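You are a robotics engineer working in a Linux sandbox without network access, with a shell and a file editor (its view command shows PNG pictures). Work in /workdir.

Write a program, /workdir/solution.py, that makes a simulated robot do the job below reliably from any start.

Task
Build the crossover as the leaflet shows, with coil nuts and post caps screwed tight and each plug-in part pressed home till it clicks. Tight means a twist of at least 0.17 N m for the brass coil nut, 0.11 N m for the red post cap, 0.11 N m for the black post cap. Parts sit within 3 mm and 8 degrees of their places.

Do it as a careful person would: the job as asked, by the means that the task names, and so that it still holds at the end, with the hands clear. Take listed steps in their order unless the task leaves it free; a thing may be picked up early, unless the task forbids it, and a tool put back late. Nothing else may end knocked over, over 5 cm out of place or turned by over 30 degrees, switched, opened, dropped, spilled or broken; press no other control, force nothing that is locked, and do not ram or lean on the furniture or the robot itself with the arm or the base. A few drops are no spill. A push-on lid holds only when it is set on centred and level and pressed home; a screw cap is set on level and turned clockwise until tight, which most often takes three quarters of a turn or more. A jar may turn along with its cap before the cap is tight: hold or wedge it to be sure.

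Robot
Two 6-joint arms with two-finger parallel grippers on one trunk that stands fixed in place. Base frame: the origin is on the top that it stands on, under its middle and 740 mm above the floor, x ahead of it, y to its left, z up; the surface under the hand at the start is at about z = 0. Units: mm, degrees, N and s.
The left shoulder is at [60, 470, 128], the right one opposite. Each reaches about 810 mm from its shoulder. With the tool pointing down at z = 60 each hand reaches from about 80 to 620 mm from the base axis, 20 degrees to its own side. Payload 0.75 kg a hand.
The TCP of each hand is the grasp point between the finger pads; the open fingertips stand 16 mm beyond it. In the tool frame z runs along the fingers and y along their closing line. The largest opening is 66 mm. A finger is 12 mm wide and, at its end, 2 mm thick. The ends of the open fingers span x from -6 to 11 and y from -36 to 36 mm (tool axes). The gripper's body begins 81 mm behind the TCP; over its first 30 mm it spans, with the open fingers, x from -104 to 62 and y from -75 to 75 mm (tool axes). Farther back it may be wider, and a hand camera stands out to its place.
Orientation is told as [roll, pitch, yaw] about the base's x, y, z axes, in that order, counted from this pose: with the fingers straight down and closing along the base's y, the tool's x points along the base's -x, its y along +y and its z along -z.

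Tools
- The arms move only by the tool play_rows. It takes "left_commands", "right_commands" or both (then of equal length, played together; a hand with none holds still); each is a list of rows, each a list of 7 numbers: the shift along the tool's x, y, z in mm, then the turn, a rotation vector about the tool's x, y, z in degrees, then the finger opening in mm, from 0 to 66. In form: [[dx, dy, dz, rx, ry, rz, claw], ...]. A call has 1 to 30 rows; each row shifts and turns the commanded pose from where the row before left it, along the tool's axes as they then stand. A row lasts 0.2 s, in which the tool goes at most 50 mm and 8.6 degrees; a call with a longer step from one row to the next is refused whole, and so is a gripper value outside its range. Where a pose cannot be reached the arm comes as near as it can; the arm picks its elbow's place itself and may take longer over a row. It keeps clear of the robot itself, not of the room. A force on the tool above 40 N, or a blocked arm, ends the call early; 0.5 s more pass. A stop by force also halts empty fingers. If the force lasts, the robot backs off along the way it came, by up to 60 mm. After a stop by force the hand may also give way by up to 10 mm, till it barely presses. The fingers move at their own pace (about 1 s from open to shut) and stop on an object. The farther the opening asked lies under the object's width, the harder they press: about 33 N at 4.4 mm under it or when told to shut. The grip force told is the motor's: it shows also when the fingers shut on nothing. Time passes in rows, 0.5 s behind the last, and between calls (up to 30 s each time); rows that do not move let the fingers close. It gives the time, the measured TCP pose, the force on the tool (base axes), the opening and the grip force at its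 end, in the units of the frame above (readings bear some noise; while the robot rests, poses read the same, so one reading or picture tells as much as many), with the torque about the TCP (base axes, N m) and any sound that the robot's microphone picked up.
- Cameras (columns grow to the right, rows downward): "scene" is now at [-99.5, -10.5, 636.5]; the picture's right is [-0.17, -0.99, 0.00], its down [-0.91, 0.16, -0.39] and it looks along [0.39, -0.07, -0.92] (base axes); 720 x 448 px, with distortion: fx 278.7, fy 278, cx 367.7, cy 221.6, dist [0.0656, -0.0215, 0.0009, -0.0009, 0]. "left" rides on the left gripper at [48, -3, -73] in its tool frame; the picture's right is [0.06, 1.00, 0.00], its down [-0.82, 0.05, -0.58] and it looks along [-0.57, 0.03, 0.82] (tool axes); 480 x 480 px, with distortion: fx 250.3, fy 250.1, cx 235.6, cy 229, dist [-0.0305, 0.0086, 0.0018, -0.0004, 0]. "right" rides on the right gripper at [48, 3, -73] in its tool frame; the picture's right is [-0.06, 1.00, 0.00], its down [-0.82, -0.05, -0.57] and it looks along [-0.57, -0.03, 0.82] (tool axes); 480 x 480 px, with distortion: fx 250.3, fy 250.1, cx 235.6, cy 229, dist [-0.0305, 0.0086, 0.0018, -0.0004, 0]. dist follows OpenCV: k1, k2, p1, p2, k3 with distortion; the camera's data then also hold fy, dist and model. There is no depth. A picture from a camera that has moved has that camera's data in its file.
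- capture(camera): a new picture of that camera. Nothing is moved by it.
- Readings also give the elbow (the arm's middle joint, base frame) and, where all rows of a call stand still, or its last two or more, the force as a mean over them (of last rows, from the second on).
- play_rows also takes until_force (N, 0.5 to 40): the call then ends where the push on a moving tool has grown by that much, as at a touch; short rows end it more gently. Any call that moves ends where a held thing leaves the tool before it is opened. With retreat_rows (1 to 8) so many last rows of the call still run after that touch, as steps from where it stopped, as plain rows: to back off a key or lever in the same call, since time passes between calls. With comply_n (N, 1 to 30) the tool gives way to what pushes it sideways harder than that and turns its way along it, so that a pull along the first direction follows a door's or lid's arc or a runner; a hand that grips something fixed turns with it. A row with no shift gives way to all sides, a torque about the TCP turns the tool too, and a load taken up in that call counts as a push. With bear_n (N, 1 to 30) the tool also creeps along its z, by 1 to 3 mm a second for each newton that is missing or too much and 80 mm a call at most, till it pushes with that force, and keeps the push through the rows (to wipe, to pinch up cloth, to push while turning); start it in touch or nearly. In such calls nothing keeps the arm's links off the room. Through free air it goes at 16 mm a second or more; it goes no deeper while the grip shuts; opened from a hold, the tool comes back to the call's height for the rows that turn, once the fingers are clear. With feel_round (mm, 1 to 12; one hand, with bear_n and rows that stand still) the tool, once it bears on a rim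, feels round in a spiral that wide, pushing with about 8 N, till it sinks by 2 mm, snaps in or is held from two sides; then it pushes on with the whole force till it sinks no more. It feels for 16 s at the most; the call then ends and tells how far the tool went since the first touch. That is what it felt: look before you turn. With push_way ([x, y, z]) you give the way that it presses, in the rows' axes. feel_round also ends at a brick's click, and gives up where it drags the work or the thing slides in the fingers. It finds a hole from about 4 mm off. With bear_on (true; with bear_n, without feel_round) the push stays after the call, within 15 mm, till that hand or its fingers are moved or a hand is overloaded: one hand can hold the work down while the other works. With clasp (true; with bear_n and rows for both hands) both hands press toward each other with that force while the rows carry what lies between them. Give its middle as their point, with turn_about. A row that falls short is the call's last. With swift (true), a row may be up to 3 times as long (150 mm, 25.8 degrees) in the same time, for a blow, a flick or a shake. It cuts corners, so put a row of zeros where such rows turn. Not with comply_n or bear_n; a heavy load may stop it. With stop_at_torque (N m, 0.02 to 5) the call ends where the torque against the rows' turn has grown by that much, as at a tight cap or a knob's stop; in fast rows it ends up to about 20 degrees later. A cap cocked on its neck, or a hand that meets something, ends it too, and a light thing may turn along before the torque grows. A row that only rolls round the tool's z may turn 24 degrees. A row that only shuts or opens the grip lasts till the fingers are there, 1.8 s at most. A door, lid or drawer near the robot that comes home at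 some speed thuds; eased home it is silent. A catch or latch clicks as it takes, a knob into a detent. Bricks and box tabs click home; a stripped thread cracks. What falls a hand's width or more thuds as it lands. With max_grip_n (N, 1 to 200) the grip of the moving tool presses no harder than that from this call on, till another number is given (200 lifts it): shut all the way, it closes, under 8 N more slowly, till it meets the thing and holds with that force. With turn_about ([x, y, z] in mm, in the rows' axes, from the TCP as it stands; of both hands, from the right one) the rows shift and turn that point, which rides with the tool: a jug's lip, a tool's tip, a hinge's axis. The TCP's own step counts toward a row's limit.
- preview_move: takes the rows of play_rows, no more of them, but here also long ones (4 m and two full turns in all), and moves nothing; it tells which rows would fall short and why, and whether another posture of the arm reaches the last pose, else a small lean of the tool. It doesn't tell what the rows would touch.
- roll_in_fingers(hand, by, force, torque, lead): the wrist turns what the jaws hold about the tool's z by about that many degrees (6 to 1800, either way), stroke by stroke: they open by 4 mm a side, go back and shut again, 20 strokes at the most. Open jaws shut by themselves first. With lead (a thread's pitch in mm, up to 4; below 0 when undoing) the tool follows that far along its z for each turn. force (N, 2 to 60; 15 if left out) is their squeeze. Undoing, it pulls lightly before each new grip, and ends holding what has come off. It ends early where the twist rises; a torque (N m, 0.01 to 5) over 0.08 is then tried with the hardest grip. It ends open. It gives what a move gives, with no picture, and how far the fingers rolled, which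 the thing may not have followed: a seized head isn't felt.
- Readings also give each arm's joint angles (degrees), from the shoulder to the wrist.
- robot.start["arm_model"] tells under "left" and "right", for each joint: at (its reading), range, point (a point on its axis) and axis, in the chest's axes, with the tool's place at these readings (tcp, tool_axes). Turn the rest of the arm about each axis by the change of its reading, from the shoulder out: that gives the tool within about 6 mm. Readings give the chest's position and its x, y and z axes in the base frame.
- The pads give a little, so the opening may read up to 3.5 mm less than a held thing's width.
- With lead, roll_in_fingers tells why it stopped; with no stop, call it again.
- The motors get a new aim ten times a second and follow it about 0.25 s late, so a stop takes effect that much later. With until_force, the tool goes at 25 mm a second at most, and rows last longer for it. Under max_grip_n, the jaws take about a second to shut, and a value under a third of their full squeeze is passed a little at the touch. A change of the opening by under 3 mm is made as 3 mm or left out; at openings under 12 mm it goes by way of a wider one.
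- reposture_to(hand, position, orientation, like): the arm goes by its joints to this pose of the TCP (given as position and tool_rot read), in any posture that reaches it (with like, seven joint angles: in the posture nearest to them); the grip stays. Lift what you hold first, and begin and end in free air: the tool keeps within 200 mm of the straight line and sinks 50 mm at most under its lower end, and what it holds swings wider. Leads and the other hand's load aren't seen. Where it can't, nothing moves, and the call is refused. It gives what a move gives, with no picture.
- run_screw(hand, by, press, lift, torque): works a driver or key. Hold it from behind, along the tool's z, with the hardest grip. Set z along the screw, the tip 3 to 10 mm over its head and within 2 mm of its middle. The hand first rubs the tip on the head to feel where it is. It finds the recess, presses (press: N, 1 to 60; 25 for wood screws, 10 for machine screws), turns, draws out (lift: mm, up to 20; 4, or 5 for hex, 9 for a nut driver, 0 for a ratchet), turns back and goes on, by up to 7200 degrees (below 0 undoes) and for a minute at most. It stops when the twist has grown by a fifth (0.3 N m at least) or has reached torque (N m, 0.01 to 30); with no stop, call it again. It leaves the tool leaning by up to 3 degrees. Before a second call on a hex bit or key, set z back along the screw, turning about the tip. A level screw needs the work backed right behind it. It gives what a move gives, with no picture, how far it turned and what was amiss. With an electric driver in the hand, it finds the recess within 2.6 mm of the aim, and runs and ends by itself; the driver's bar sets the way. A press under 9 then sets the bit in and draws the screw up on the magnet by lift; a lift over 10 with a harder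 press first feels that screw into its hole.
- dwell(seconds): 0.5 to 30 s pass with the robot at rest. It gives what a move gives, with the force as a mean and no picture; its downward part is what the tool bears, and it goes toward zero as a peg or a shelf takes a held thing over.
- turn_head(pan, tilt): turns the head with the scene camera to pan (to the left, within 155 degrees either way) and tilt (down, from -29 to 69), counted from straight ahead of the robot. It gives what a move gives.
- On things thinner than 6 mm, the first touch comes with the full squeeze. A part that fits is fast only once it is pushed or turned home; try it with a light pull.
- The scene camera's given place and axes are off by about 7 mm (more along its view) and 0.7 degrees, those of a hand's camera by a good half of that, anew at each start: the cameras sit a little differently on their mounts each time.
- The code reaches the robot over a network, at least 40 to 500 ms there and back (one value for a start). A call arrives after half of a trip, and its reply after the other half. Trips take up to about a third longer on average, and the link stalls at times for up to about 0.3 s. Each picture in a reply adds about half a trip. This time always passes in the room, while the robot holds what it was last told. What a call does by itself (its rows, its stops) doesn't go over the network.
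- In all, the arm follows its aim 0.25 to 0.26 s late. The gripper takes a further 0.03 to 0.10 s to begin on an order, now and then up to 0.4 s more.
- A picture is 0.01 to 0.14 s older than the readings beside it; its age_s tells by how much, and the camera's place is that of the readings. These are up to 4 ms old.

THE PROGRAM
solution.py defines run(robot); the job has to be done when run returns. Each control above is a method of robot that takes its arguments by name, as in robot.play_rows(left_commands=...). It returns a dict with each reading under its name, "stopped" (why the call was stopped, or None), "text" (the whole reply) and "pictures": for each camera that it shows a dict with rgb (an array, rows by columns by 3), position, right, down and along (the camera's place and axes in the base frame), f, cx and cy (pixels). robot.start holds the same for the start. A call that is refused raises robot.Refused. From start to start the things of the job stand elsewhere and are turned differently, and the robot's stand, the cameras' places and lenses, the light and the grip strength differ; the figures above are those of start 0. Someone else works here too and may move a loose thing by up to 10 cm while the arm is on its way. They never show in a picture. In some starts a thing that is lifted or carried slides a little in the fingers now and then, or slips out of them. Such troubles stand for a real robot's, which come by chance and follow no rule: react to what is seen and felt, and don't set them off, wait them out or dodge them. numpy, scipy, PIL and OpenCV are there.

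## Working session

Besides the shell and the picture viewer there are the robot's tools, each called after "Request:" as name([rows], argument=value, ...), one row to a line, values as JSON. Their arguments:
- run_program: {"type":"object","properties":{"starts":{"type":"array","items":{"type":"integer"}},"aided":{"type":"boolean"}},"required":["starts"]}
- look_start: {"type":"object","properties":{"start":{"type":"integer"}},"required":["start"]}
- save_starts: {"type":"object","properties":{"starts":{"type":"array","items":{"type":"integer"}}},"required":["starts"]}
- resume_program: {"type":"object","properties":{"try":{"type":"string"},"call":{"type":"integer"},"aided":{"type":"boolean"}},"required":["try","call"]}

Start 0 reads:
clock: 0.0
left_position: [326.0, 138.5, 243.5]
left_tool_rot: [0.5, 0.4, 0.0]
left_contact_force: [0.4, -0.3, 0.5]
left_moment: [-0.02, 0.0, 0.01]
left_finger_gap: 66.0
left_grip_force: 0.1
left_joint angles: [51.3, 13.8, 0.0, 68.9, 0.0, 97.9, 51.2]
left_elbow: [141.0, 369.3, 404.9]
right_position: [340.6, -95.7, 217.4]
right_tool_rot: [-0.6, 0.5, 0.1]
right_contact_force: [0.5, 0.5, -0.6]
right_moment: [-0.01, 0.0, 0.03]
right_finger_gap: 66.0
right_grip_force: 0.0
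right_joint angles: [53.1, 23.1, 0.0, 59.9, 0.1, 97.8, 52.9]
right_elbow: [163.8, -332.0, 381.0]
chest position: [-0.2, 0.0, 128.1]
chest axes: [[1.0, 0.0004, 0.0], [-0.0004, 1.0, 0.0], [0.0, 0.0, 1.0]]
head pan, tilt: [-9.8, 67.0]
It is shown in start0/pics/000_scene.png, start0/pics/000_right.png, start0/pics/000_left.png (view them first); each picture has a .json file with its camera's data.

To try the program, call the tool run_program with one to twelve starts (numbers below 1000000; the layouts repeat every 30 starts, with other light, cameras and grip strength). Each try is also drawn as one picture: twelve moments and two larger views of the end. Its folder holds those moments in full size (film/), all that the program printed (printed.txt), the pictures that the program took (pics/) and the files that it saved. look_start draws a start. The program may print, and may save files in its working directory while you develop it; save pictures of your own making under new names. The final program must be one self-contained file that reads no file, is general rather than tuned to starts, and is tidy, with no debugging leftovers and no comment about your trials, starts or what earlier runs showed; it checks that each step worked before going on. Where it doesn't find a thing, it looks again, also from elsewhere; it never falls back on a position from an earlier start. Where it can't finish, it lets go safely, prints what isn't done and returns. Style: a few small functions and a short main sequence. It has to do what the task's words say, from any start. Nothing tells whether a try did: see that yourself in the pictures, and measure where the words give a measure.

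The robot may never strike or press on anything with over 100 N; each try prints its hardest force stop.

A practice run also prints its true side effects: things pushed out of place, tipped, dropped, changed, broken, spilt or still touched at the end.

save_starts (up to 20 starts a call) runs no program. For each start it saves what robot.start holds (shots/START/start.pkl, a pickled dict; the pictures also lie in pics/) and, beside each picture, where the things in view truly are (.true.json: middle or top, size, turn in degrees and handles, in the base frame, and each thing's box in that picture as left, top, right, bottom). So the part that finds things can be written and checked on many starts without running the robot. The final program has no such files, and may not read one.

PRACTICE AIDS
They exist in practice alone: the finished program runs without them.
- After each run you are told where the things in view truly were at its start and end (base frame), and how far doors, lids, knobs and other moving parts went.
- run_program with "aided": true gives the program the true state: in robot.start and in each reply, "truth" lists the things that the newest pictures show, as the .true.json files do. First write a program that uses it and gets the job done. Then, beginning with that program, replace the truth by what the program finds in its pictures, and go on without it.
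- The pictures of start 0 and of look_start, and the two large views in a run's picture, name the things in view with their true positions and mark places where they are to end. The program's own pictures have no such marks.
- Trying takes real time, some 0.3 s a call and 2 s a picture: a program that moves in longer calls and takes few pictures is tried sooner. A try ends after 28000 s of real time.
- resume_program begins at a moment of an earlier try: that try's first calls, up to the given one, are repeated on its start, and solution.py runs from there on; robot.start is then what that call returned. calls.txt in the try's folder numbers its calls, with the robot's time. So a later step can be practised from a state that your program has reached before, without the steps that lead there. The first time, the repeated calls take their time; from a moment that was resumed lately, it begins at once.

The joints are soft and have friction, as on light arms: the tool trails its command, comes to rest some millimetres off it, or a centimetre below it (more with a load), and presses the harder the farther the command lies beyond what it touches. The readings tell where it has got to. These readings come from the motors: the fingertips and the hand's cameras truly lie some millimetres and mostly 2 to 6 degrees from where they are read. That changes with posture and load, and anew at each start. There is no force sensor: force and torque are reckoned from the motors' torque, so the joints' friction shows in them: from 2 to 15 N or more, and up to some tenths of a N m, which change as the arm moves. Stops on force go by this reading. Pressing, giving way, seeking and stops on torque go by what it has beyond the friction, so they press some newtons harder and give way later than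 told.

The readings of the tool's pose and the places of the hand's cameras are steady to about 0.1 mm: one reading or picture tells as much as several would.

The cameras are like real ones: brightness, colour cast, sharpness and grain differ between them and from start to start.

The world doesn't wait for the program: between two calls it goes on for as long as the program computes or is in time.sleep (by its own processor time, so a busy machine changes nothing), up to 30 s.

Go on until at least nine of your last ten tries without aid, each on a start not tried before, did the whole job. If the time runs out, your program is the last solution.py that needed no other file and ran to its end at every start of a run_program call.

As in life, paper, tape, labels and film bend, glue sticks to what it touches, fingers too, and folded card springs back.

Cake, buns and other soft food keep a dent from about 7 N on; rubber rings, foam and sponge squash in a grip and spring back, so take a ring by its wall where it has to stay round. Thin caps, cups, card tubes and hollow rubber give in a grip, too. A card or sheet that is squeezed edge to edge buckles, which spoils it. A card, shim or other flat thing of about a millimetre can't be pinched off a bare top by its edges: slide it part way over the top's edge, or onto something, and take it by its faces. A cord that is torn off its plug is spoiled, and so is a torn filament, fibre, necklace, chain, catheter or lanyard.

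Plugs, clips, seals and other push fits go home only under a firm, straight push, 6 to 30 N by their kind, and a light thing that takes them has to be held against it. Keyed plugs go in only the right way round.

```bash
cd /workdir; ls -laR . | head -50; cat start0/pics/*.json; nproc; free -g; python3 -c "import sys, cv2, scipy, numpy; print(sys.version, cv2.__version__, scipy.__version__, numpy.__version__)"; pip list 2>/dev/null
```

```text
.:
total 16
drwxr-xr-x  4 agent agent 4096 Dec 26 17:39 .
drwxr-xr-x 22 root  root  4096 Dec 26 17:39 ..
drwxr-xr-x  2 agent agent 4096 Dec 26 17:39 pics
drwxr-xr-x  3 agent agent 4096 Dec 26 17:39 start0

./pics:
total 8
drwxr-xr-x 2 agent agent 4096 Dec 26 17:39 .
drwxr-xr-x 4 agent agent 4096 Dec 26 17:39 ..

./start0:
total 12
drwxr-xr-x 3 agent agent 4096 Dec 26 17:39 .
drwxr-xr-x 4 agent agent 4096 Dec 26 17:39 ..
drwxr-xr-x 2 agent agent 4096 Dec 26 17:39 pics

./start0/pics:
total 1076
drwxr-xr-x 2 agent agent   4096 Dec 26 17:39 .
drwxr-xr-x 3 agent agent   4096 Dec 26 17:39 ..
-rw-r--r-- 1 agent agent    273 Jan  1  1970 000_left.json
-rw-r--r-- 1 agent agent 307257 Jan  1  1970 000_left.png
-rw-r--r-- 1 agent agent    274 Jan  1  1970 000_right.json
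-rw-r--r-- 1 agent agent 304496 Jan  1  1970 000_right.png
-rw-r--r-- 1 agent agent    275 Jan  1  1970 000_scene.json
-rw-r--r-- 1 agent agent 461555 Jan  1  1970 000_scene.png
{"position": [278.6, 135.4, 316.7], "right": [-0.0588, 0.9982, 0.0094], "down": [0.8203, 0.0429, 0.5704], "along": [0.569, 0.0412, -0.8213], "f": 250.3, "cx": 235.6, "cy": 229.0, "fy": 250.1, "dist": [-0.0305, 0.0086, 0.0018, -0.0004, 0], "model": "radial", "age_s": 0.034}{"position": [294.3, -92.3, 291.1], "right": [0.0576, 0.9983, -0.0098], "down": [0.8219, -0.0418, 0.568], "along": [0.5666, -0.0408, -0.823], "f": 250.3, "cx": 235.6, "cy": 229.0, "fy": 250.1, "dist": [-0.0305, 0.0086, 0.0018, -0.0004, 0], "model": "radial", "age_s": 0.041}{"position": [-99.5, -10.5, 636.5], "right": [-0.1693, -0.9856, 0.0], "down": [-0.9071, 0.1558, -0.3911], "along": [0.3855, -0.0662, -0.9203], "f": 278.7, "cx": 367.7, "cy": 221.6, "fy": 278.0, "dist": [0.0656, -0.0215, 0.0009, -0.0009, 0], "model": "radial", "age_s": 0.036}2
               total        used        free      shared  buff/cache   available
Mem:               3           0           3           0           0           3
Swap:              0           0           0
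3.13.15 (main, Aug  5 2026, 12:25:43) [GCC 15.3.0] 4.12.0 1.16.1 2.3.5
```

View /workdir/start0/pics/000_scene.png

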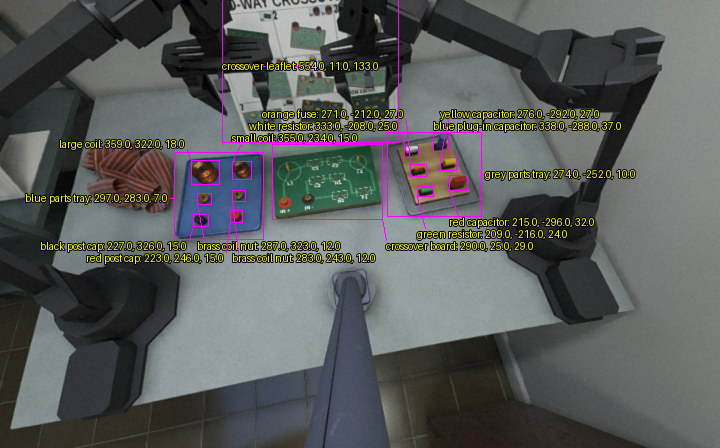

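View /workdir/start0/pics/000_right.png

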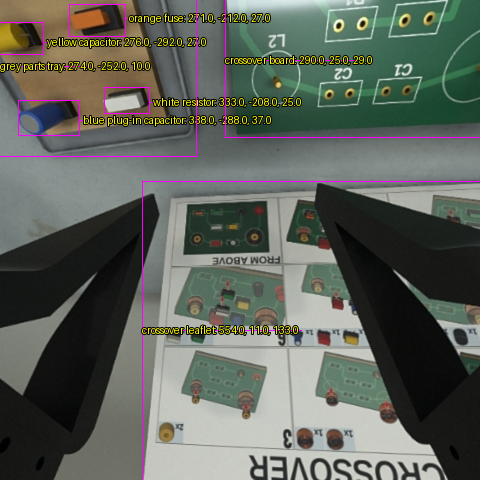

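View /workdir/start0/pics/000_left.png

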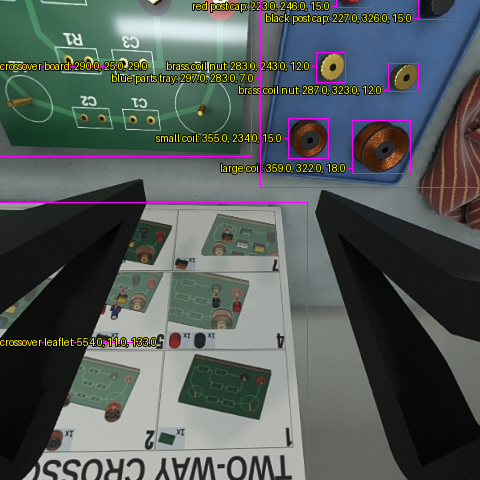

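Request:
save_starts(starts=[0,1,2,3,4,5,6,7,8,9,10,11,12,13,14,15,16,17,18,19])

```text
shots/0: start.pkl, pics/000_scene.true.json, pics/000_right.true.json, pics/000_left.true.json
shots/1: start.pkl, pics/000_scene.true.json, pics/000_right.true.json, pics/000_left.true.json
shots/2: start.pkl, pics/000_scene.true.json, pics/000_right.true.json, pics/000_left.true.json
shots/3: start.pkl, pics/000_scene.true.json, pics/000_right.true.json, pics/000_left.true.json
shots/4: start.pkl, pics/000_scene.true.json, pics/000_right.true.json, pics/000_left.true.json
shots/5: start.pkl, pics/000_scene.true.json, pics/000_right.true.json, pics/000_left.true.json
shots/6: start.pkl, pics/000_scene.true.json, pics/000_right.true.json, pics/000_left.true.json
shots/7: start.pkl, pics/000_scene.true.json, pics/000_right.true.json, pics/000_left.true.json
shots/8: start.pkl, pics/000_scene.true.json, pics/000_right.true.json, pics/000_left.true.json
shots/9: start.pkl, pics/000_scene.true.json, pics/000_right.true.json, pics/000_left.true.json
shots/10: start.pkl, pics/000_scene.true.json, pics/000_right.true.json, pics/000_left.true.json
shots/11: start.pkl, pics/000_scene.true.json, pics/000_right.true.json, pics/000_left.true.json
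shots/12: start.pkl, pics/000_scene.true.json, pics/000_right.true.json, pics/000_left.true.json
shots/13: start.pkl, pics/000_scene.true.json, pics/000_right.true.json, pics/000_left.true.json
shots/14: start.pkl, pics/000_scene.true.json, pics/000_right.true.json, pics/000_left.true.json
shots/15: start.pkl, pics/000_scene.true.json, pics/000_right.true.json, pics/000_left.true.json
shots/16: start.pkl, pics/000_scene.true.json, pics/000_right.true.json, pics/000_left.true.json
shots/17: start.pkl, pics/000_scene.true.json, pics/000_right.true.json, pics/000_left.true.json
shots/18: start.pkl, pics/000_scene.true.json, pics/000_right.true.json, pics/000_left.true.json
shots/19: start.pkl, pics/000_scene.true.json, pics/000_right.true.json, pics/000_left.true.json
```

Request:
look_start(start=1)

```text
clock: 0.0
left_position: [355.5, 222.0, 243.9]
left_tool_rot: [0.4, 0.4, -0.1]
left_contact_force: [-0.2, -0.7, 0.6]
left_moment: [-0.01, -0.01, -0.01]
left_finger_gap: 65.9
left_grip_force: 0.1
left_joint angles: [40.1, 5.6, 0.0, 80.0, 0.0, 95.0, 40.0]
left_elbow: [128.1, 413.0, 421.0]
right_position: [324.6, -140.6, 217.9]
right_tool_rot: [-0.6, 0.4, 0.0]
right_contact_force: [-0.7, 0.4, 0.1]
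right_moment: [-0.01, -0.01, -0.01]
right_finger_gap: 65.9
right_grip_force: 0.0
right_joint angles: [51.2, 12.9, 0.0, 75.0, 0.0, 92.7, 51.1]
right_elbow: [138.1, -372.0, 407.0]
chest position: [-0.1, -0.0, 127.8]
chest axes: [[1.0, 0.0, 0.0], [0.0, 1.0, 0.0], [0.0, 0.0, 1.0]]
pictures: runs/002_start1/pics/000_scene.png, runs/002_start1/pics/000_right.png, runs/002_start1/pics/000_left.png
```

Request:
save_starts(starts=[20,21,22,23,24,25,26,27,28,29,30,31,32,33,34,35,36,37,38,39])

```text
shots/20: start.pkl, pics/000_scene.true.json, pics/000_right.true.json, pics/000_left.true.json
shots/21: start.pkl, pics/000_scene.true.json, pics/000_right.true.json, pics/000_left.true.json
shots/22: start.pkl, pics/000_scene.true.json, pics/000_right.true.json, pics/000_left.true.json
shots/23: start.pkl, pics/000_scene.true.json, pics/000_right.true.json, pics/000_left.true.json
shots/24: start.pkl, pics/000_scene.true.json, pics/000_right.true.json, pics/000_left.true.json
shots/25: start.pkl, pics/000_scene.true.json, pics/000_right.true.json, pics/000_left.true.json
shots/26: start.pkl, pics/000_scene.true.json, pics/000_right.true.json, pics/000_left.true.json
shots/27: start.pkl, pics/000_scene.true.json, pics/000_right.true.json, pics/000_left.true.json
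shots/28: start.pkl, pics/000_scene.true.json, pics/000_right.true.json, pics/000_left.true.json
shots/29: start.pkl, pics/000_scene.true.json, pics/000_right.true.json, pics/000_left.true.json
shots/30: start.pkl, pics/000_scene.true.json, pics/000_right.true.json, pics/000_left.true.json
shots/31: start.pkl, pics/000_scene.true.json, pics/000_right.true.json, pics/000_left.true.json
shots/32: start.pkl, pics/000_scene.true.json, pics/000_right.true.json, pics/000_left.true.json
shots/33: start.pkl, pics/000_scene.true.json, pics/000_right.true.json, pics/000_left.true.json
shots/34: start.pkl, pics/000_scene.true.json, pics/000_right.true.json, pics/000_left.true.json
shots/35: start.pkl, pics/000_scene.true.json, pics/000_right.true.json, pics/000_left.true.json
shots/36: start.pkl, pics/000_scene.true.json, pics/000_right.true.json, pics/000_left.true.json
shots/37: start.pkl, pics/000_scene.true.json, pics/000_right.true.json, pics/000_left.true.json
shots/38: start.pkl, pics/000_scene.true.json, pics/000_right.true.json, pics/000_left.true.json
shots/39: start.pkl, pics/000_scene.true.json, pics/000_right.true.json, pics/000_left.true.json
```

```bash
cd /workdir; ls -R shots/0; cat shots/0/pics/000_scene.true.json; echo; python3 -c "
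import pickle
s=pickle.load(open('shots/0/start.pkl','rb'))
for k,v in s.items():
    if k=='pictures':
        for c,p in v.items(): print(c,{a:(b if a!='rgb' else b.shape) for a,b in p.items()})
    else: print(k,repr(v))
"
```

```text
shots/0:
pics
start.pkl

shots/0/pics:
000_left.json
000_left.png
000_left.true.json
000_right.json
000_right.png
000_right.true.json
000_scene.json
000_scene.png
000_scene.true.json
{"time_s": 0.0, "things": [{"name": "large coil", "centre": [359.0, 322.0, 18.0], "size": [54.0, 54.0, 26.0], "yaw": -93.0, "tilt": 0, "foot_top_z": [5.0, 31.0], "box": [191, 160, 219, 184]}, {"name": "small coil", "centre": [355.0, 234.0, 15.0], "size": [40.0, 40.0, 20.0], "yaw": -93.0, "tilt": 0, "foot_top_z": [5.0, 25.0], "box": [232, 161, 251, 179]}, {"name": "brass coil nut", "centre": [287.0, 323.0, 12.0], "size": [25.0, 24.0, 13.0], "yaw": -93.0, "tilt": 0, "foot_top_z": [5.0, 18.0], "box": [197, 193, 211, 204]}, {"name": "brass coil nut", "centre": [283.0, 243.0, 12.0], "size": [25.0, 24.0, 13.0], "yaw": -93.0, "tilt": 0, "foot_top_z": [5.0, 18.0], "box": [232, 190, 245, 201]}, {"name": "blue plug-in capacitor", "centre": [338.0, -288.0, 37.0], "size": [34.0, 21.0, 59.0], "yaw": -86.0, "tilt": 0, "foot_top_z": [7.0, 66.0], "box": [433, 133, 448, 151]}, {"name": "red capacitor", "centre": [215.0, -296.0, 32.0], "size": [34.0, 16.0, 50.0], "yaw": -86.0, "tilt": 0, "foot_top_z": [7.0, 57.0], "box": [449, 175, 467, 190]}, {"name": "yellow capacitor", "centre": [276.0, -292.0, 27.0], "size": [34.0, 17.0, 40.0], "yaw": -86.0, "tilt": 0, "foot_top_z": [7.0, 47.0], "box": [440, 157, 456, 170]}, {"name": "white resistor", "centre": [333.0, -208.0, 25.0], "size": [34.0, 16.0, 35.0], "yaw": -86.0, "tilt": 0, "foot_top_z": [7.0, 42.0], "box": [404, 145, 418, 157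]}, {"name": "green resistor", "centre": [209.0, -216.0, 24.0], "size": [34.0, 16.0, 35.0], "yaw": -86.0, "tilt": 0, "foot_top_z": [7.0, 42.0], "box": [417, 186, 433, 196]}, {"name": "orange fuse", "centre": [271.0, -212.0, 27.0], "size": [34.0, 16.0, 39.0], "yaw": -86.0, "tilt": 0, "foot_top_z": [7.0, 46.0], "box": [410, 164, 426, 176]}, {"name": "red post cap", "centre": [223.0, 246.0, 15.0], "size": [22.0, 21.0, 20.0], "yaw": -93.0, "tilt": 0, "foot_top_z": [5.0, 25.0], "box": [230, 210, 242, 222]}, {"name": "black post cap", "centre": [227.0, 326.0, 15.0], "size": [22.0, 21.0, 20.0], "yaw": -93.0, "tilt": 0, "foot_top_z": [5.0, 25.0], "box": [193, 214, 208, 226]}, {"name": "crossover board", "centre": [290.0, 25.0, 29.0], "size": [260.0, 170.0, 57.0], "yaw": -90.0, "tilt": 0, "foot_top_z": [0.0, 57.0], "box": [272, 144, 382, 219]}, {"name": "crossover leaflet", "centre": [554.0, 11.0, 133.0], "size": [420.0, 193.0, 265.0], "yaw": -89.0, "tilt": 0, "foot_top_z": [0.0, 265.0], "box": [222, -7, 398, 142]}, {"name": "grey parts tray", "centre": [274.0, -252.0, 10.0], "size": [190.0, 220.0, 19.0], "yaw": -86.0, "tilt": 0, "foot_top_z": [0.0, 19.0], "box": [387, 132, 481, 216]}, {"name": "blue parts tray", "centre": [297.0, 283.0, 7.0], "size": [190.0, 220.0, 13.0], "yaw": -93.0, "tilt": 0, "foot_top_z": [0.0, 13.0], "box": [174, 152, 263, 239]}]}
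stopped None
text 'clock: 0.0\nleft_position: [326.0, 138.5, 243.5]\nleft_tool_rot: [0.5, 0.4, 0.0]\nleft_contact_force: [0.4, -0.3, 0.5]\nleft_moment: [-0.02, 0.0, 0.01]\nleft_finger_gap: 66.0\nleft_grip_force: 0.1\nleft_joint angles: [51.3, 13.8, 0.0, 68.9, 0.0, 97.9, 51.2]\nleft_elbow: [141.0, 369.3, 404.9]\nright_position: [340.6, -95.7, 217.4]\nright_tool_rot: [-0.6, 0.5, 0.1]\nright_contact_force: [0.5, 0.5, -0.6]\nright_moment: [-0.01, 0.0, 0.03]\nright_finger_gap: 66.0\nright_grip_force: 0.0\nright_joint angles: [53.1, 23.1, 0.0, 59.9, 0.1, 97.8, 52.9]\nright_elbow: [163.8, -332.0, 381.0]\nchest position: [-0.2, 0.0, 128.1]\nchest axes: [[1.0, 0.0004, 0.0], [-0.0004, 1.0, 0.0], [0.0, 0.0, 1.0]]\nhead pan, tilt: [-9.8, 67.0]'
clock 0.0
left_position [326.0, 138.5, 243.5]
left_tool_rot [0.5, 0.4, 0.0]
left_contact_force [0.4, -0.3, 0.5]
left_moment [-0.02, 0.0, 0.01]
left_finger_gap 66.0
left_grip_force 0.1
left_joint angles [51.3, 13.8, 0.0, 68.9, 0.0, 97.9, 51.2]
left_elbow [141.0, 369.3, 404.9]
right_position [340.6, -95.7, 217.4]
right_tool_rot [-0.6, 0.5, 0.1]
right_contact_force [0.5, 0.5, -0.6]
right_moment [-0.01, 0.0, 0.03]
right_finger_gap 66.0
right_grip_force 0.0
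right_joint angles [53.1, 23.1, 0.0, 59.9, 0.1, 97.8, 52.9]
right_elbow [163.8, -332.0, 381.0]
chest position [-0.2, 0.0, 128.1]
chest axes [[1.0, 0.0004, 0.0], [-0.0004, 1.0, 0.0], [0.0, 0.0, 1.0]]
head pan, tilt [-9.8, 67.0]
scene {'position': array([-99.5, -10.5, 636.5]), 'right': array([-0.1693, -0.9856,  0.    ]), 'down': array([-0.9071,  0.1558, -0.3911]), 'along': array([ 0.3855, -0.0662, -0.9203]), 'f': 278.7, 'cx': 367.7, 'cy': 221.6, 'fy': 278.0, 'dist': array([ 0.0656, -0.0215,  0.0009, -0.0009,  0.    ]), 'model': 'radial', 'age_s': 0.036, 'rgb': (448, 720, 3)}
right {'position': array([294.3, -92.3, 291.1]), 'right': array([ 0.0576,  0.9983, -0.0098]), 'down': array([ 0.8219, -0.0418,  0.568 ]), 'along': array([ 0.5666, -0.0408, -0.823 ]), 'f': 250.3, 'cx': 235.6, 'cy': 229.0, 'fy': 250.1, 'dist': array([-0.0305,  0.0086,  0.0018, -0.0004,  0.    ]), 'model': 'radial', 'age_s': 0.041, 'rgb': (480, 480, 3)}
left {'position': array([278.6, 135.4, 316.7]), 'right': array([-0.0588,  0.9982,  0.0094]), 'down': array([0.8203, 0.0429, 0.5704]), 'along': array([ 0.569 ,  0.0412, -0.8213]), 'f': 250.3, 'cx': 235.6, 'cy': 229.0, 'fy': 250.1, 'dist': array([-0.0305,  0.0086,  0.0018, -0.0004,  0.    ]), 'model': 'radial', 'age_s': 0.034, 'rgb': (480, 480, 3)}
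arm_model {'left': {'at': [51.27, 13.81, 0.0, 68.89, 0.03, 97.95, 51.17], 'range': [[-175.0, 175.0], [-104.0, 70.0], [0.0, 0.0], [2.0, 178.0], [-175.0, 175.0], [-105.0, 126.0], [-175.0, 175.0]], 'point': [[60.0, 470.0, -48.0], [60.0, 470.0, 0.0], [60.0, 470.0, 0.0], [141.0, 369.0, 277.1], [265.1, 214.3, 302.6], [327.2, 136.9, 315.3], [326.4, 137.8, 210.5]], 'axis': [[0.0, 0.0, -1.0], [0.7801, 0.6257, 0.0], [0.0, 0.0, 0.0], [0.7801, 0.6257, 0.0], [-0.6206, 0.7738, -0.127], [0.7801, 0.6256, -0.0005], [0.0075, -0.0085, 0.9999]], 'slides': [False, False, False, False, False, False, False], 'tcp': [325.7, 138.6, 115.5], 'tool_axes': [[-1.0, 0.001, 0.0067], [0.0011, 1.0, 0.0085], [-0.0067, 0.0085, -0.9999]]}, 'right': {'at': [53.08, 23.12, 0.0, 59.91, 0.13, 97.78, 52.94], 'range': [[-175.0, 175.0], [-104.0, 70.0], [0.0, 0.0], [2.0, 178.0], [-175.0, 175.0], [-105.0, 126.0], [-175.0, 175.0]], 'point': [[60.0, -470.0, -48.0], [60.0, -470.0, 0.0], [60.0, -470.0, 0.0], [163.6, -332.0, 252.6], [282.9, -173.3, 276.9], [342.5, -94.0, 289.0], [341.4, -95.0, 184.3]], 'axis': [[0.0, 0.0, 1.0], [-0.7995, 0.6006, 0.0], [0.0, 0.0, 0.0], [-0.7995, 0.6006, 0.0], [0.5962, 0.7936, 0.1214], [-0.7997, 0.6004, 0.0022], [-0.0102, -0.01, -0.9999]], 'slides': [False, False, False, False, False, False, False], 'tcp': [340.5, -96.0, 89.3], 'tool_axes': [[-1.0, -0.0019, 0.0094], [-0.002, 0.9999, -0.01], [-0.0094, -0.01, -0.9999]]}}
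```

```bash
cd /workdir; python3 -c "
import json
for s in range(40):
    t=json.load(open(f'shots/{s}/pics/000_scene.true.json'))['things']
    print('---',s,len(t))
    if s<4 or 1:
        print('; '.join(f\"{x['name'].replace('capacitor','cap').replace('crossover ','').replace('parts ','')}{[int(v) for v in x['centre'][:2]]}y{int(x['yaw'])}\" for x in t))
" | cut -c1-700 | head -64
python3 -c "
from PIL import Image
W=Image.new('RGB',(720*3,448*4))
for s in range(12):
    W.paste(Image.open(f'/workdir/shots/{s}/pics/000_scene.png'),((s%3)*720,(s//3)*448))
W.save('/workdir/pics/m0.png')
"
```

```text
--- 0 16
large coil[359, 322]y-93; small coil[355, 234]y-93; brass coil nut[287, 323]y-93; brass coil nut[283, 243]y-93; blue plug-in cap[338, -288]y-86; red cap[215, -296]y-86; yellow cap[276, -292]y-86; white resistor[333, -208]y-86; green resistor[209, -216]y-86; orange fuse[271, -212]y-86; red post cap[223, 246]y-93; black post cap[227, 326]y-93; board[290, 25]y-90; leaflet[554, 11]y-89; grey tray[274, -252]y-86; blue tray[297, 283]y-93
--- 1 16
large coil[364, 341]y-89; small coil[367, 253]y-89; brass coil nut[293, 337]y-89; brass coil nut[294, 257]y-89; blue plug-in cap[348, -268]y-79; red cap[226, -292]y-79; yellow cap[287, -280]y-79; white resistor[333, -190]y-79; green resistor[211, -214]y-79; orange fuse[272, -202]y-79; red post cap[234, 255]y-89; black post cap[233, 335]y-89; grey tray[280, -241]y-79; blue tray[305, 297]y-89; board[290, 25]y-90; leaflet[551, 27]y-90
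--- 2 16
large coil[358, 321]y-93; small coil[353, 233]y-93; brass coil nut[286, 323]y-93; brass coil nut[281, 243]y-93; blue plug-in cap[355, -275]y-81; red cap[232, -293]y-81; yellow cap[293, -284]y-81; white resistor[343, -196]y-81; green resistor[220, -214]y-81; orange fuse[281, -205]y-81; red post cap[221, 247]y-93; black post cap[226, 327]y-93; grey tray[287, -244]y-81; board[290, 25]y-90; leaflet[545, -8]y-87; blue tray[296, 282]y-93
--- 3 16
large coil[324, 270]y-96; small coil[316, 183]y-96; brass coil nut[253, 275]y-96; brass coil nut[245, 196]y-96; blue plug-in cap[302, -316]y-87; red cap[178, -322]y-87; yellow cap[240, -319]y-87; white resistor[298, -236]y-87; green resistor[174, -242]y-87; orange fuse[236, -239]y-87; red post cap[185, 202]y-96; black post cap[193, 281]y-96; board[240, -25]y-90; blue tray[261, 234]y-96; leaflet[509, -77]y-91; grey tray[238, -279]y-87
--- 4 16
large coil[300, 327]y-90; small coil[300, 239]y-90; brass coil nut[228, 325]y-90; brass coil nut[228, 245]y-90; blue plug-in cap[299, -284]y-83; red cap[176, -300]y-83; yellow cap[237, -292]y-83; white resistor[289, -205]y-83; green resistor[166, -220]y-83; orange fuse[227, -213]y-83; red post cap[168, 245]y-90; black post cap[168, 325]y-90; leaflet[501, 2]y-91; board[240, 25]y-90; blue tray[240, 285]y-90; grey tray[232, -252]y-83
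--- 5 16
large coil[409, 330]y-92; small coil[406, 242]y-92; brass coil nut[337, 331]y-92; brass coil nut[334, 251]y-92; blue plug-in cap[396, -282]y-85; red cap[273, -292]y-85; yellow cap[334, -287]y-85; white resistor[390, -202]y-85; green resistor[266, -212]y-85; orange fuse[328, -207]y-85; red post cap[274, 253]y-92; black post cap[277, 333]y-92; grey tray[331, -247]y-85; blue tray[348, 290]y-92; board[340, 25]y-90; leaflet[595, 43]y-94
--- 6 16
large coil[355, 328]y-92; small coil[353, 241]y-92; brass coil nut[283, 329]y-92; brass coil nut[281, 249]y-92; blue plug-in cap[345, -275]y-86; red cap[221, -283]y-86; yellow cap[283, -279]y-86; white resistor[340, -195]y-86; green resistor[216, -203]y-86; orange fuse[278, -199]y-86; red post cap[221, 251]y-92; black post cap[223, 331]y-92; board[290, 25]y-90; grey tray[280, -239]y-86; leaflet[545, 5]y-91; blue tray[294, 288]y-92
--- 7 16
large coil[355, 323]y-91; small coil[353, 235]y-91; brass coil nut[283, 323]y-91; brass coil nut[281, 243]y-91; blue plug-in cap[347, -279]y-88; red cap[223, -283]y-88; yellow cap[285, -281]y-88; white resistor[344, -199]y-88; green resistor[220, -203]y-88; orange fuse[282, -201]y-88; red post cap[221, 244]y-91; black post cap[223, 324]y-91; blue tray[294, 282]y-91; leaflet[561, 50]y-89; board[290, 25]y-90; grey tray[284, -241]y-88
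--- 8 16
large coil[396, 289]y-83; small coil[407, 201]y-83; brass coil nut[325, 278]y-83; brass coil nut[335, 199]y-83; blue plug-in cap[398, -324]y-84; red cap[275, -337]y-84; yellow cap[336, -330]y-84; white resistor[389, -244]y-84; green resistor[266, -258]y-84; orange fuse[327, -251]y-84; red post cap[275, 192]y-83; black post cap[265, 271]y-83; blue tray[342, 240]y-83; board[340, -25]y-90; grey tray[332, -291]y-84; leaflet[604, -35]y-87
--- 9 16
large coil[419, 323]y-96; small coil[411, 235]y-96; brass coil nut[347, 328]y-96; brass coil nut[340, 248]y-96; blue plug-in cap[390, -271]y-86; red cap[266, -280]y-86; yellow cap[328, -276]y-86; white resistor[384, -192]y-86; green resistor[260, -201]y-86; orange fuse[322, -196]y-86; red post cap[280, 254]y-96; black post cap[288, 333]y-96; grey tray[325, -236]y-86; board[340, 25]y-90; blue tray[355, 287]y-96; leaflet[597, 55]y-93
--- 10 16
large coil[367, 339]y-90; small coil[367, 251]y-90; brass coil nut[295, 337]y-90; brass coil nut[295, 257]y-90; blue plug-in cap[339, -288]y-93; red cap[215, -281]y-93; yellow cap[277, -285]y-93; white resistor[343, -209]y-93; green resistor[219, -202]y-93; orange fuse[281, -205]y-93; red post cap[235, 257]y-90; black post cap[235, 337]y-90; blue tray[307, 297]y-90; grey tray[279, -245]y-93; leaflet[551, 107]y-91; board[290, 25]y-90
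--- 11 16
large coil[355, 312]y-95; small coil[347, 224]y-95; brass coil nut[283, 316]y-95; brass coil nut[276, 236]y-95; blue plug-in cap[356, -285]y-94; red cap[232, -276]y-94; yellow cap[294, -281]y-94; white resistor[362, -206]y-94; green resistor[238, -196]y-94; orange fuse[300, -201]y-94; red post cap[216, 242]y-95; black post cap[223, 321]y-95; grey tray[297, -241]y-94; blue tray[291, 275]y-95; board[290, 25]y-90; leaflet[556, 70]y-87
--- 12 16
large coil[350, 327]y-90; small coil[350, 239]y-90; brass coil nut[278, 325]y-90; brass coil nut[278, 245]y-90; blue plug-in cap[345, -304]y-104; red cap[225, -275]y-104; yellow cap[285, -290]y-104; white resistor[364, -226]y-104; green resistor[243, -197]y-104; orange fuse[304, -212]y-104; red post cap[218, 245]y-90; black post cap[218, 325]y-90; blue tray[290, 285]y-90; grey tray[294, -251]y-104; board[290, 25]y-90; leaflet[544, 48]y-91
--- 13 16
large coil[348, 328]y-92; small coil[345, 240]y-92; brass coil nut[276, 328]y-92; brass coil nut[273, 248]y-92; blue plug-in cap[332, -306]y-96; red cap[209, -293]y-96; yellow cap[270, -300]y-96; white resistor[341, -227]y-96; green resistor[217, -213]y-96; orange fuse[279, -220]y-96; red post cap[213, 250]y-92; black post cap[216, 330]y-92; blue tray[286, 287]y-92; board[290, 25]y-90; grey tray[275, -260]y-96; leaflet[547, 55]y-92
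--- 14 16
large coil[398, 290]y-84; small coil[407, 202]y-84; brass coil nut[327, 280]y-84; brass coil nut[335, 201]y-84; blue plug-in cap[403, -346]y-94; red cap[279, -339]y-94; yellow cap[341, -343]y-94; white resistor[408, -267]y-94; green resistor[285, -259]y-94; orange fuse[346, -263]y-94; red post cap[276, 194]y-84; black post cap[267, 274]y-84; blue tray[343, 242]y-84; board[340, -25]y-90; grey tray[344, -303]y-94; leaflet[602, -56]y-89
--- 15 16
large coil[317, 331]y-94; small coil[312, 243]y-94; brass coil nut[245, 333]y-94; brass coil nut[241, 253]y-94; blue plug-in cap[282, -315]y-98; red cap[159, -298]y-98; yellow cap[220, -307]y-98; white resistor[293, -236]y-98; green resistor[170, -219]y-98; orange fuse[231, -227]y-98; red post cap[181, 257]y-94; black post cap[186, 337]y-94; leaflet[499, 47]y-87; board[240, 25]y-90; grey tray[226, -267]y-98; blue tray[255, 293]y-94
--- 16 16
large coil[400, 327]y-90; small coil[400, 239]y-90; brass coil nut[328, 325]y-90; brass coil nut[328, 245]y-90; blue plug-in cap[387, -287]y-93; red cap[263, -281]y-93; yellow cap[325, -284]y-93; white resistor[390, -207]y-93; green resistor[266, -201]y-93; orange fuse[328, -204]y-93; red post cap[268, 245]y-90; black post cap[268, 325]y-90; grey tray[326, -244]y-93; board[340, 25]y-90; blue tray[340, 285]y-90; leaflet[601, 71]y-86
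--- 17 16
large coil[353, 328]y-91; small coil[351, 240]y-91; brass coil nut[281, 327]y-91; brass coil nut[279, 247]y-91; blue plug-in cap[333, -287]y-93; red cap[209, -281]y-93; yellow cap[271, -284]y-93; white resistor[337, -207]y-93; green resistor[213, -201]y-93; orange fuse[275, -204]y-93; red post cap[219, 248]y-91; black post cap[221, 328]y-91; board[290, 25]y-90; grey tray[273, -244]y-93; blue tray[292, 287]y-91; leaflet[558, -3]y-90
--- 18 16
large coil[417, 313]y-96; small coil[407, 226]y-96; brass coil nut[345, 319]y-96; brass coil nut[336, 240]y-96; blue plug-in cap[404, -286]y-95; red cap[281, -274]y-95; yellow cap[343, -280]y-95; white resistor[412, -206]y-95; green resistor[288, -195]y-95; orange fuse[350, -201]y-95; red post cap[277, 247]y-96; black post cap[286, 326]y-96; board[340, 25]y-90; grey tray[346, -240]y-95; blue tray[353, 278]y-96; leaflet[609, 12]y-92
--- 19 16
large coil[368, 325]y-94; small coil[362, 238]y-94; brass coil nut[296, 328]y-94; brass coil nut[291, 248]y-94; blue plug-in cap[331, -326]y-106; red cap[212, -291]y-106; yellow cap[271, -309]y-106; white resistor[353, -250]y-106; green resistor[234, -215]y-106; orange fuse[294, -232]y-106; red post cap[231, 253]y-94; black post cap[236, 332]y-94; board[290, 25]y-90; leaflet[556, 72]y-90; blue tray[305, 288]y-94; grey tray[282, -271]y-106
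--- 20 16
large coil[402, 277]y-93; small coil[397, 189]y-93; brass coil nut[330, 279]y-93; brass coil nut[326, 199]y-93; blue plug-in cap[417, -315]y-84; red cap[293, -329]y-84; yellow cap[355, -322]y-84; white resistor[408, -236]y-84; green resistor[285, -249]y-84; orange fuse[347, -242]y-84; red post cap[266, 203]y-93; black post cap[270, 282]y-93; board[340, -25]y-90; grey tray[351, -282]y-84; blue tray[340, 239]y-93; leaflet[607, -5]y-90
--- 21 16
large coil[408, 293]y-90; small coil[409, 205]y-90; brass coil nut[336, 290]y-90; brass coil nut[337, 210]y-90; blue plug-in cap[393, -319]y-89; red cap[269, -322]y-89; yellow cap[331, -321]y-89; white resistor[391, -239]y-89; green resistor[267, -242]y-89; orange fuse[329, -241]y-89; red post cap[277, 210]y-90; black post cap[276, 290]y-90; grey tray[330, -281]y-89; board[340, -25]y-90; blue tray[349, 251]y-90; leaflet[597, 40]y-95
--- 22 16
large coil[350, 227]y-90; small coil[350, 139]y-90; brass coil nut[278, 225]y-90; brass coil nut[278, 145]y-90; blue plug-in cap[345, -388]y-92; red cap[221, -384]y-92; yellow cap[283, -386]y-92; white resistor[347, -308]y-92; green resistor[224, -304]y-92; orange fuse[285, -306]y-92; red post cap[218, 145]y-90; black post cap[218, 225]y-90; board[290, -75]y-90; blue tray[290, 185]y-90; grey tray[284, -346]y-92; leaflet[548, -161]y-90
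--- 23 16
large coil[367, 337]y-91; small coil[365, 249]y-91; brass coil nut[295, 336]y-91; brass coil nut[293, 257]y-91; blue plug-in cap[338, -318]y-104; red cap[217, -289]y-104; yellow cap[277, -304]y-104; white resistor[357, -241]y-104; green resistor[236, -211]y-104; orange fuse[296, -226]y-104; red post cap[233, 258]y-91; black post cap[235, 338]y-91; board[290, 25]y-90; blue tray[306, 296]y-91; leaflet[554, 144]y-88; grey tray[287, -265]y-104
--- 24 16
large coil[350, 327]y-90; small coil[350, 239]y-90; brass coil nut[278, 325]y-90; brass coil nut[278, 245]y-90; blue plug-in cap[336, -288]y-90; red cap[212, -288]y-90; yellow cap[274, -288]y-90; white resistor[336, -208]y-90; green resistor[212, -208]y-90; orange fuse[274, -208]y-90; red post cap[218, 245]y-90; black post cap[218, 325]y-90; blue tray[290, 285]y-90; grey tray[274, -248]y-90; board[290, 25]y-90; leaflet[555, 33]y-90
--- 25 16
large coil[319, 341]y-86; small coil[325, 253]y-86; brass coil nut[248, 334]y-86; brass coil nut[253, 254]y-86; blue plug-in cap[281, -275]y-90; red cap[157, -274]y-90; yellow cap[219, -275]y-90; white resistor[281, -195]y-90; green resistor[157, -194]y-90; orange fuse[219, -195]y-90; red post cap[193, 250]y-86; black post cap[188, 330]y-86; leaflet[511, 28]y-90; board[240, 25]y-90; grey tray[219, -235]y-90; blue tray[262, 295]y-86
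--- 26 16
large coil[359, 331]y-88; small coil[363, 243]y-88; brass coil nut[287, 326]y-88; brass coil nut[290, 246]y-88; blue plug-in cap[349, -284]y-88; red cap[225, -289]y-88; yellow cap[287, -287]y-88; white resistor[346, -204]y-88; green resistor[222, -209]y-88; orange fuse[284, -207]y-88; red post cap[231, 244]y-88; black post cap[227, 324]y-88; blue tray[301, 287]y-88; leaflet[549, 35]y-89; board[290, 25]y-90; grey tray[286, -247]y-88
--- 27 16
large coil[326, 278]y-90; small coil[326, 190]y-90; brass coil nut[254, 276]y-90; brass coil nut[254, 196]y-90; blue plug-in cap[309, -313]y-83; red cap[186, -329]y-83; yellow cap[247, -321]y-83; white resistor[299, -233]y-83; green resistor[176, -249]y-83; orange fuse[237, -241]y-83; red post cap[194, 196]y-90; black post cap[194, 276]y-90; grey tray[242, -281]y-83; leaflet[508, -32]y-91; board[240, -25]y-90; blue tray[266, 236]y-90
--- 28 16Traceback (most recent call last):
  File "<string>", line 7, in <module>
    print('; '.join(f"{x['name'].replace('capacitor','cap').replace('crossover ','').replace('parts ','')}{[int(v) for v in x['centre'][:2]]}y{int(x['yaw'])}" for x in t))
          ~~~~~~~~~^^^^^^^^^^^^^^^^^^^^^^^^^^^^^^^^^^^^^^^^^^^^^^^^^^^^^^^^^^^^^^^^^^^^^^^^^^^^^^^^^^^^^^^^^^^^^^^^^^^^^^^^^^^^^^^^^^^^^^^^^^^^^^^^^^^^^^^^^^^^^^^^^^^^^^^
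  File "<string>", line 7, in <genexpr>
    print('; '.join(f"{x['name'].replace('capacitor','cap').replace('crossover ','').replace('parts ','')}{[int(v) for v in x['centre'][:2]]}y{int(x['yaw'])}" for x in t))
                                                                                                                                                   ~^^^^^^^
KeyError: 'yaw'
```

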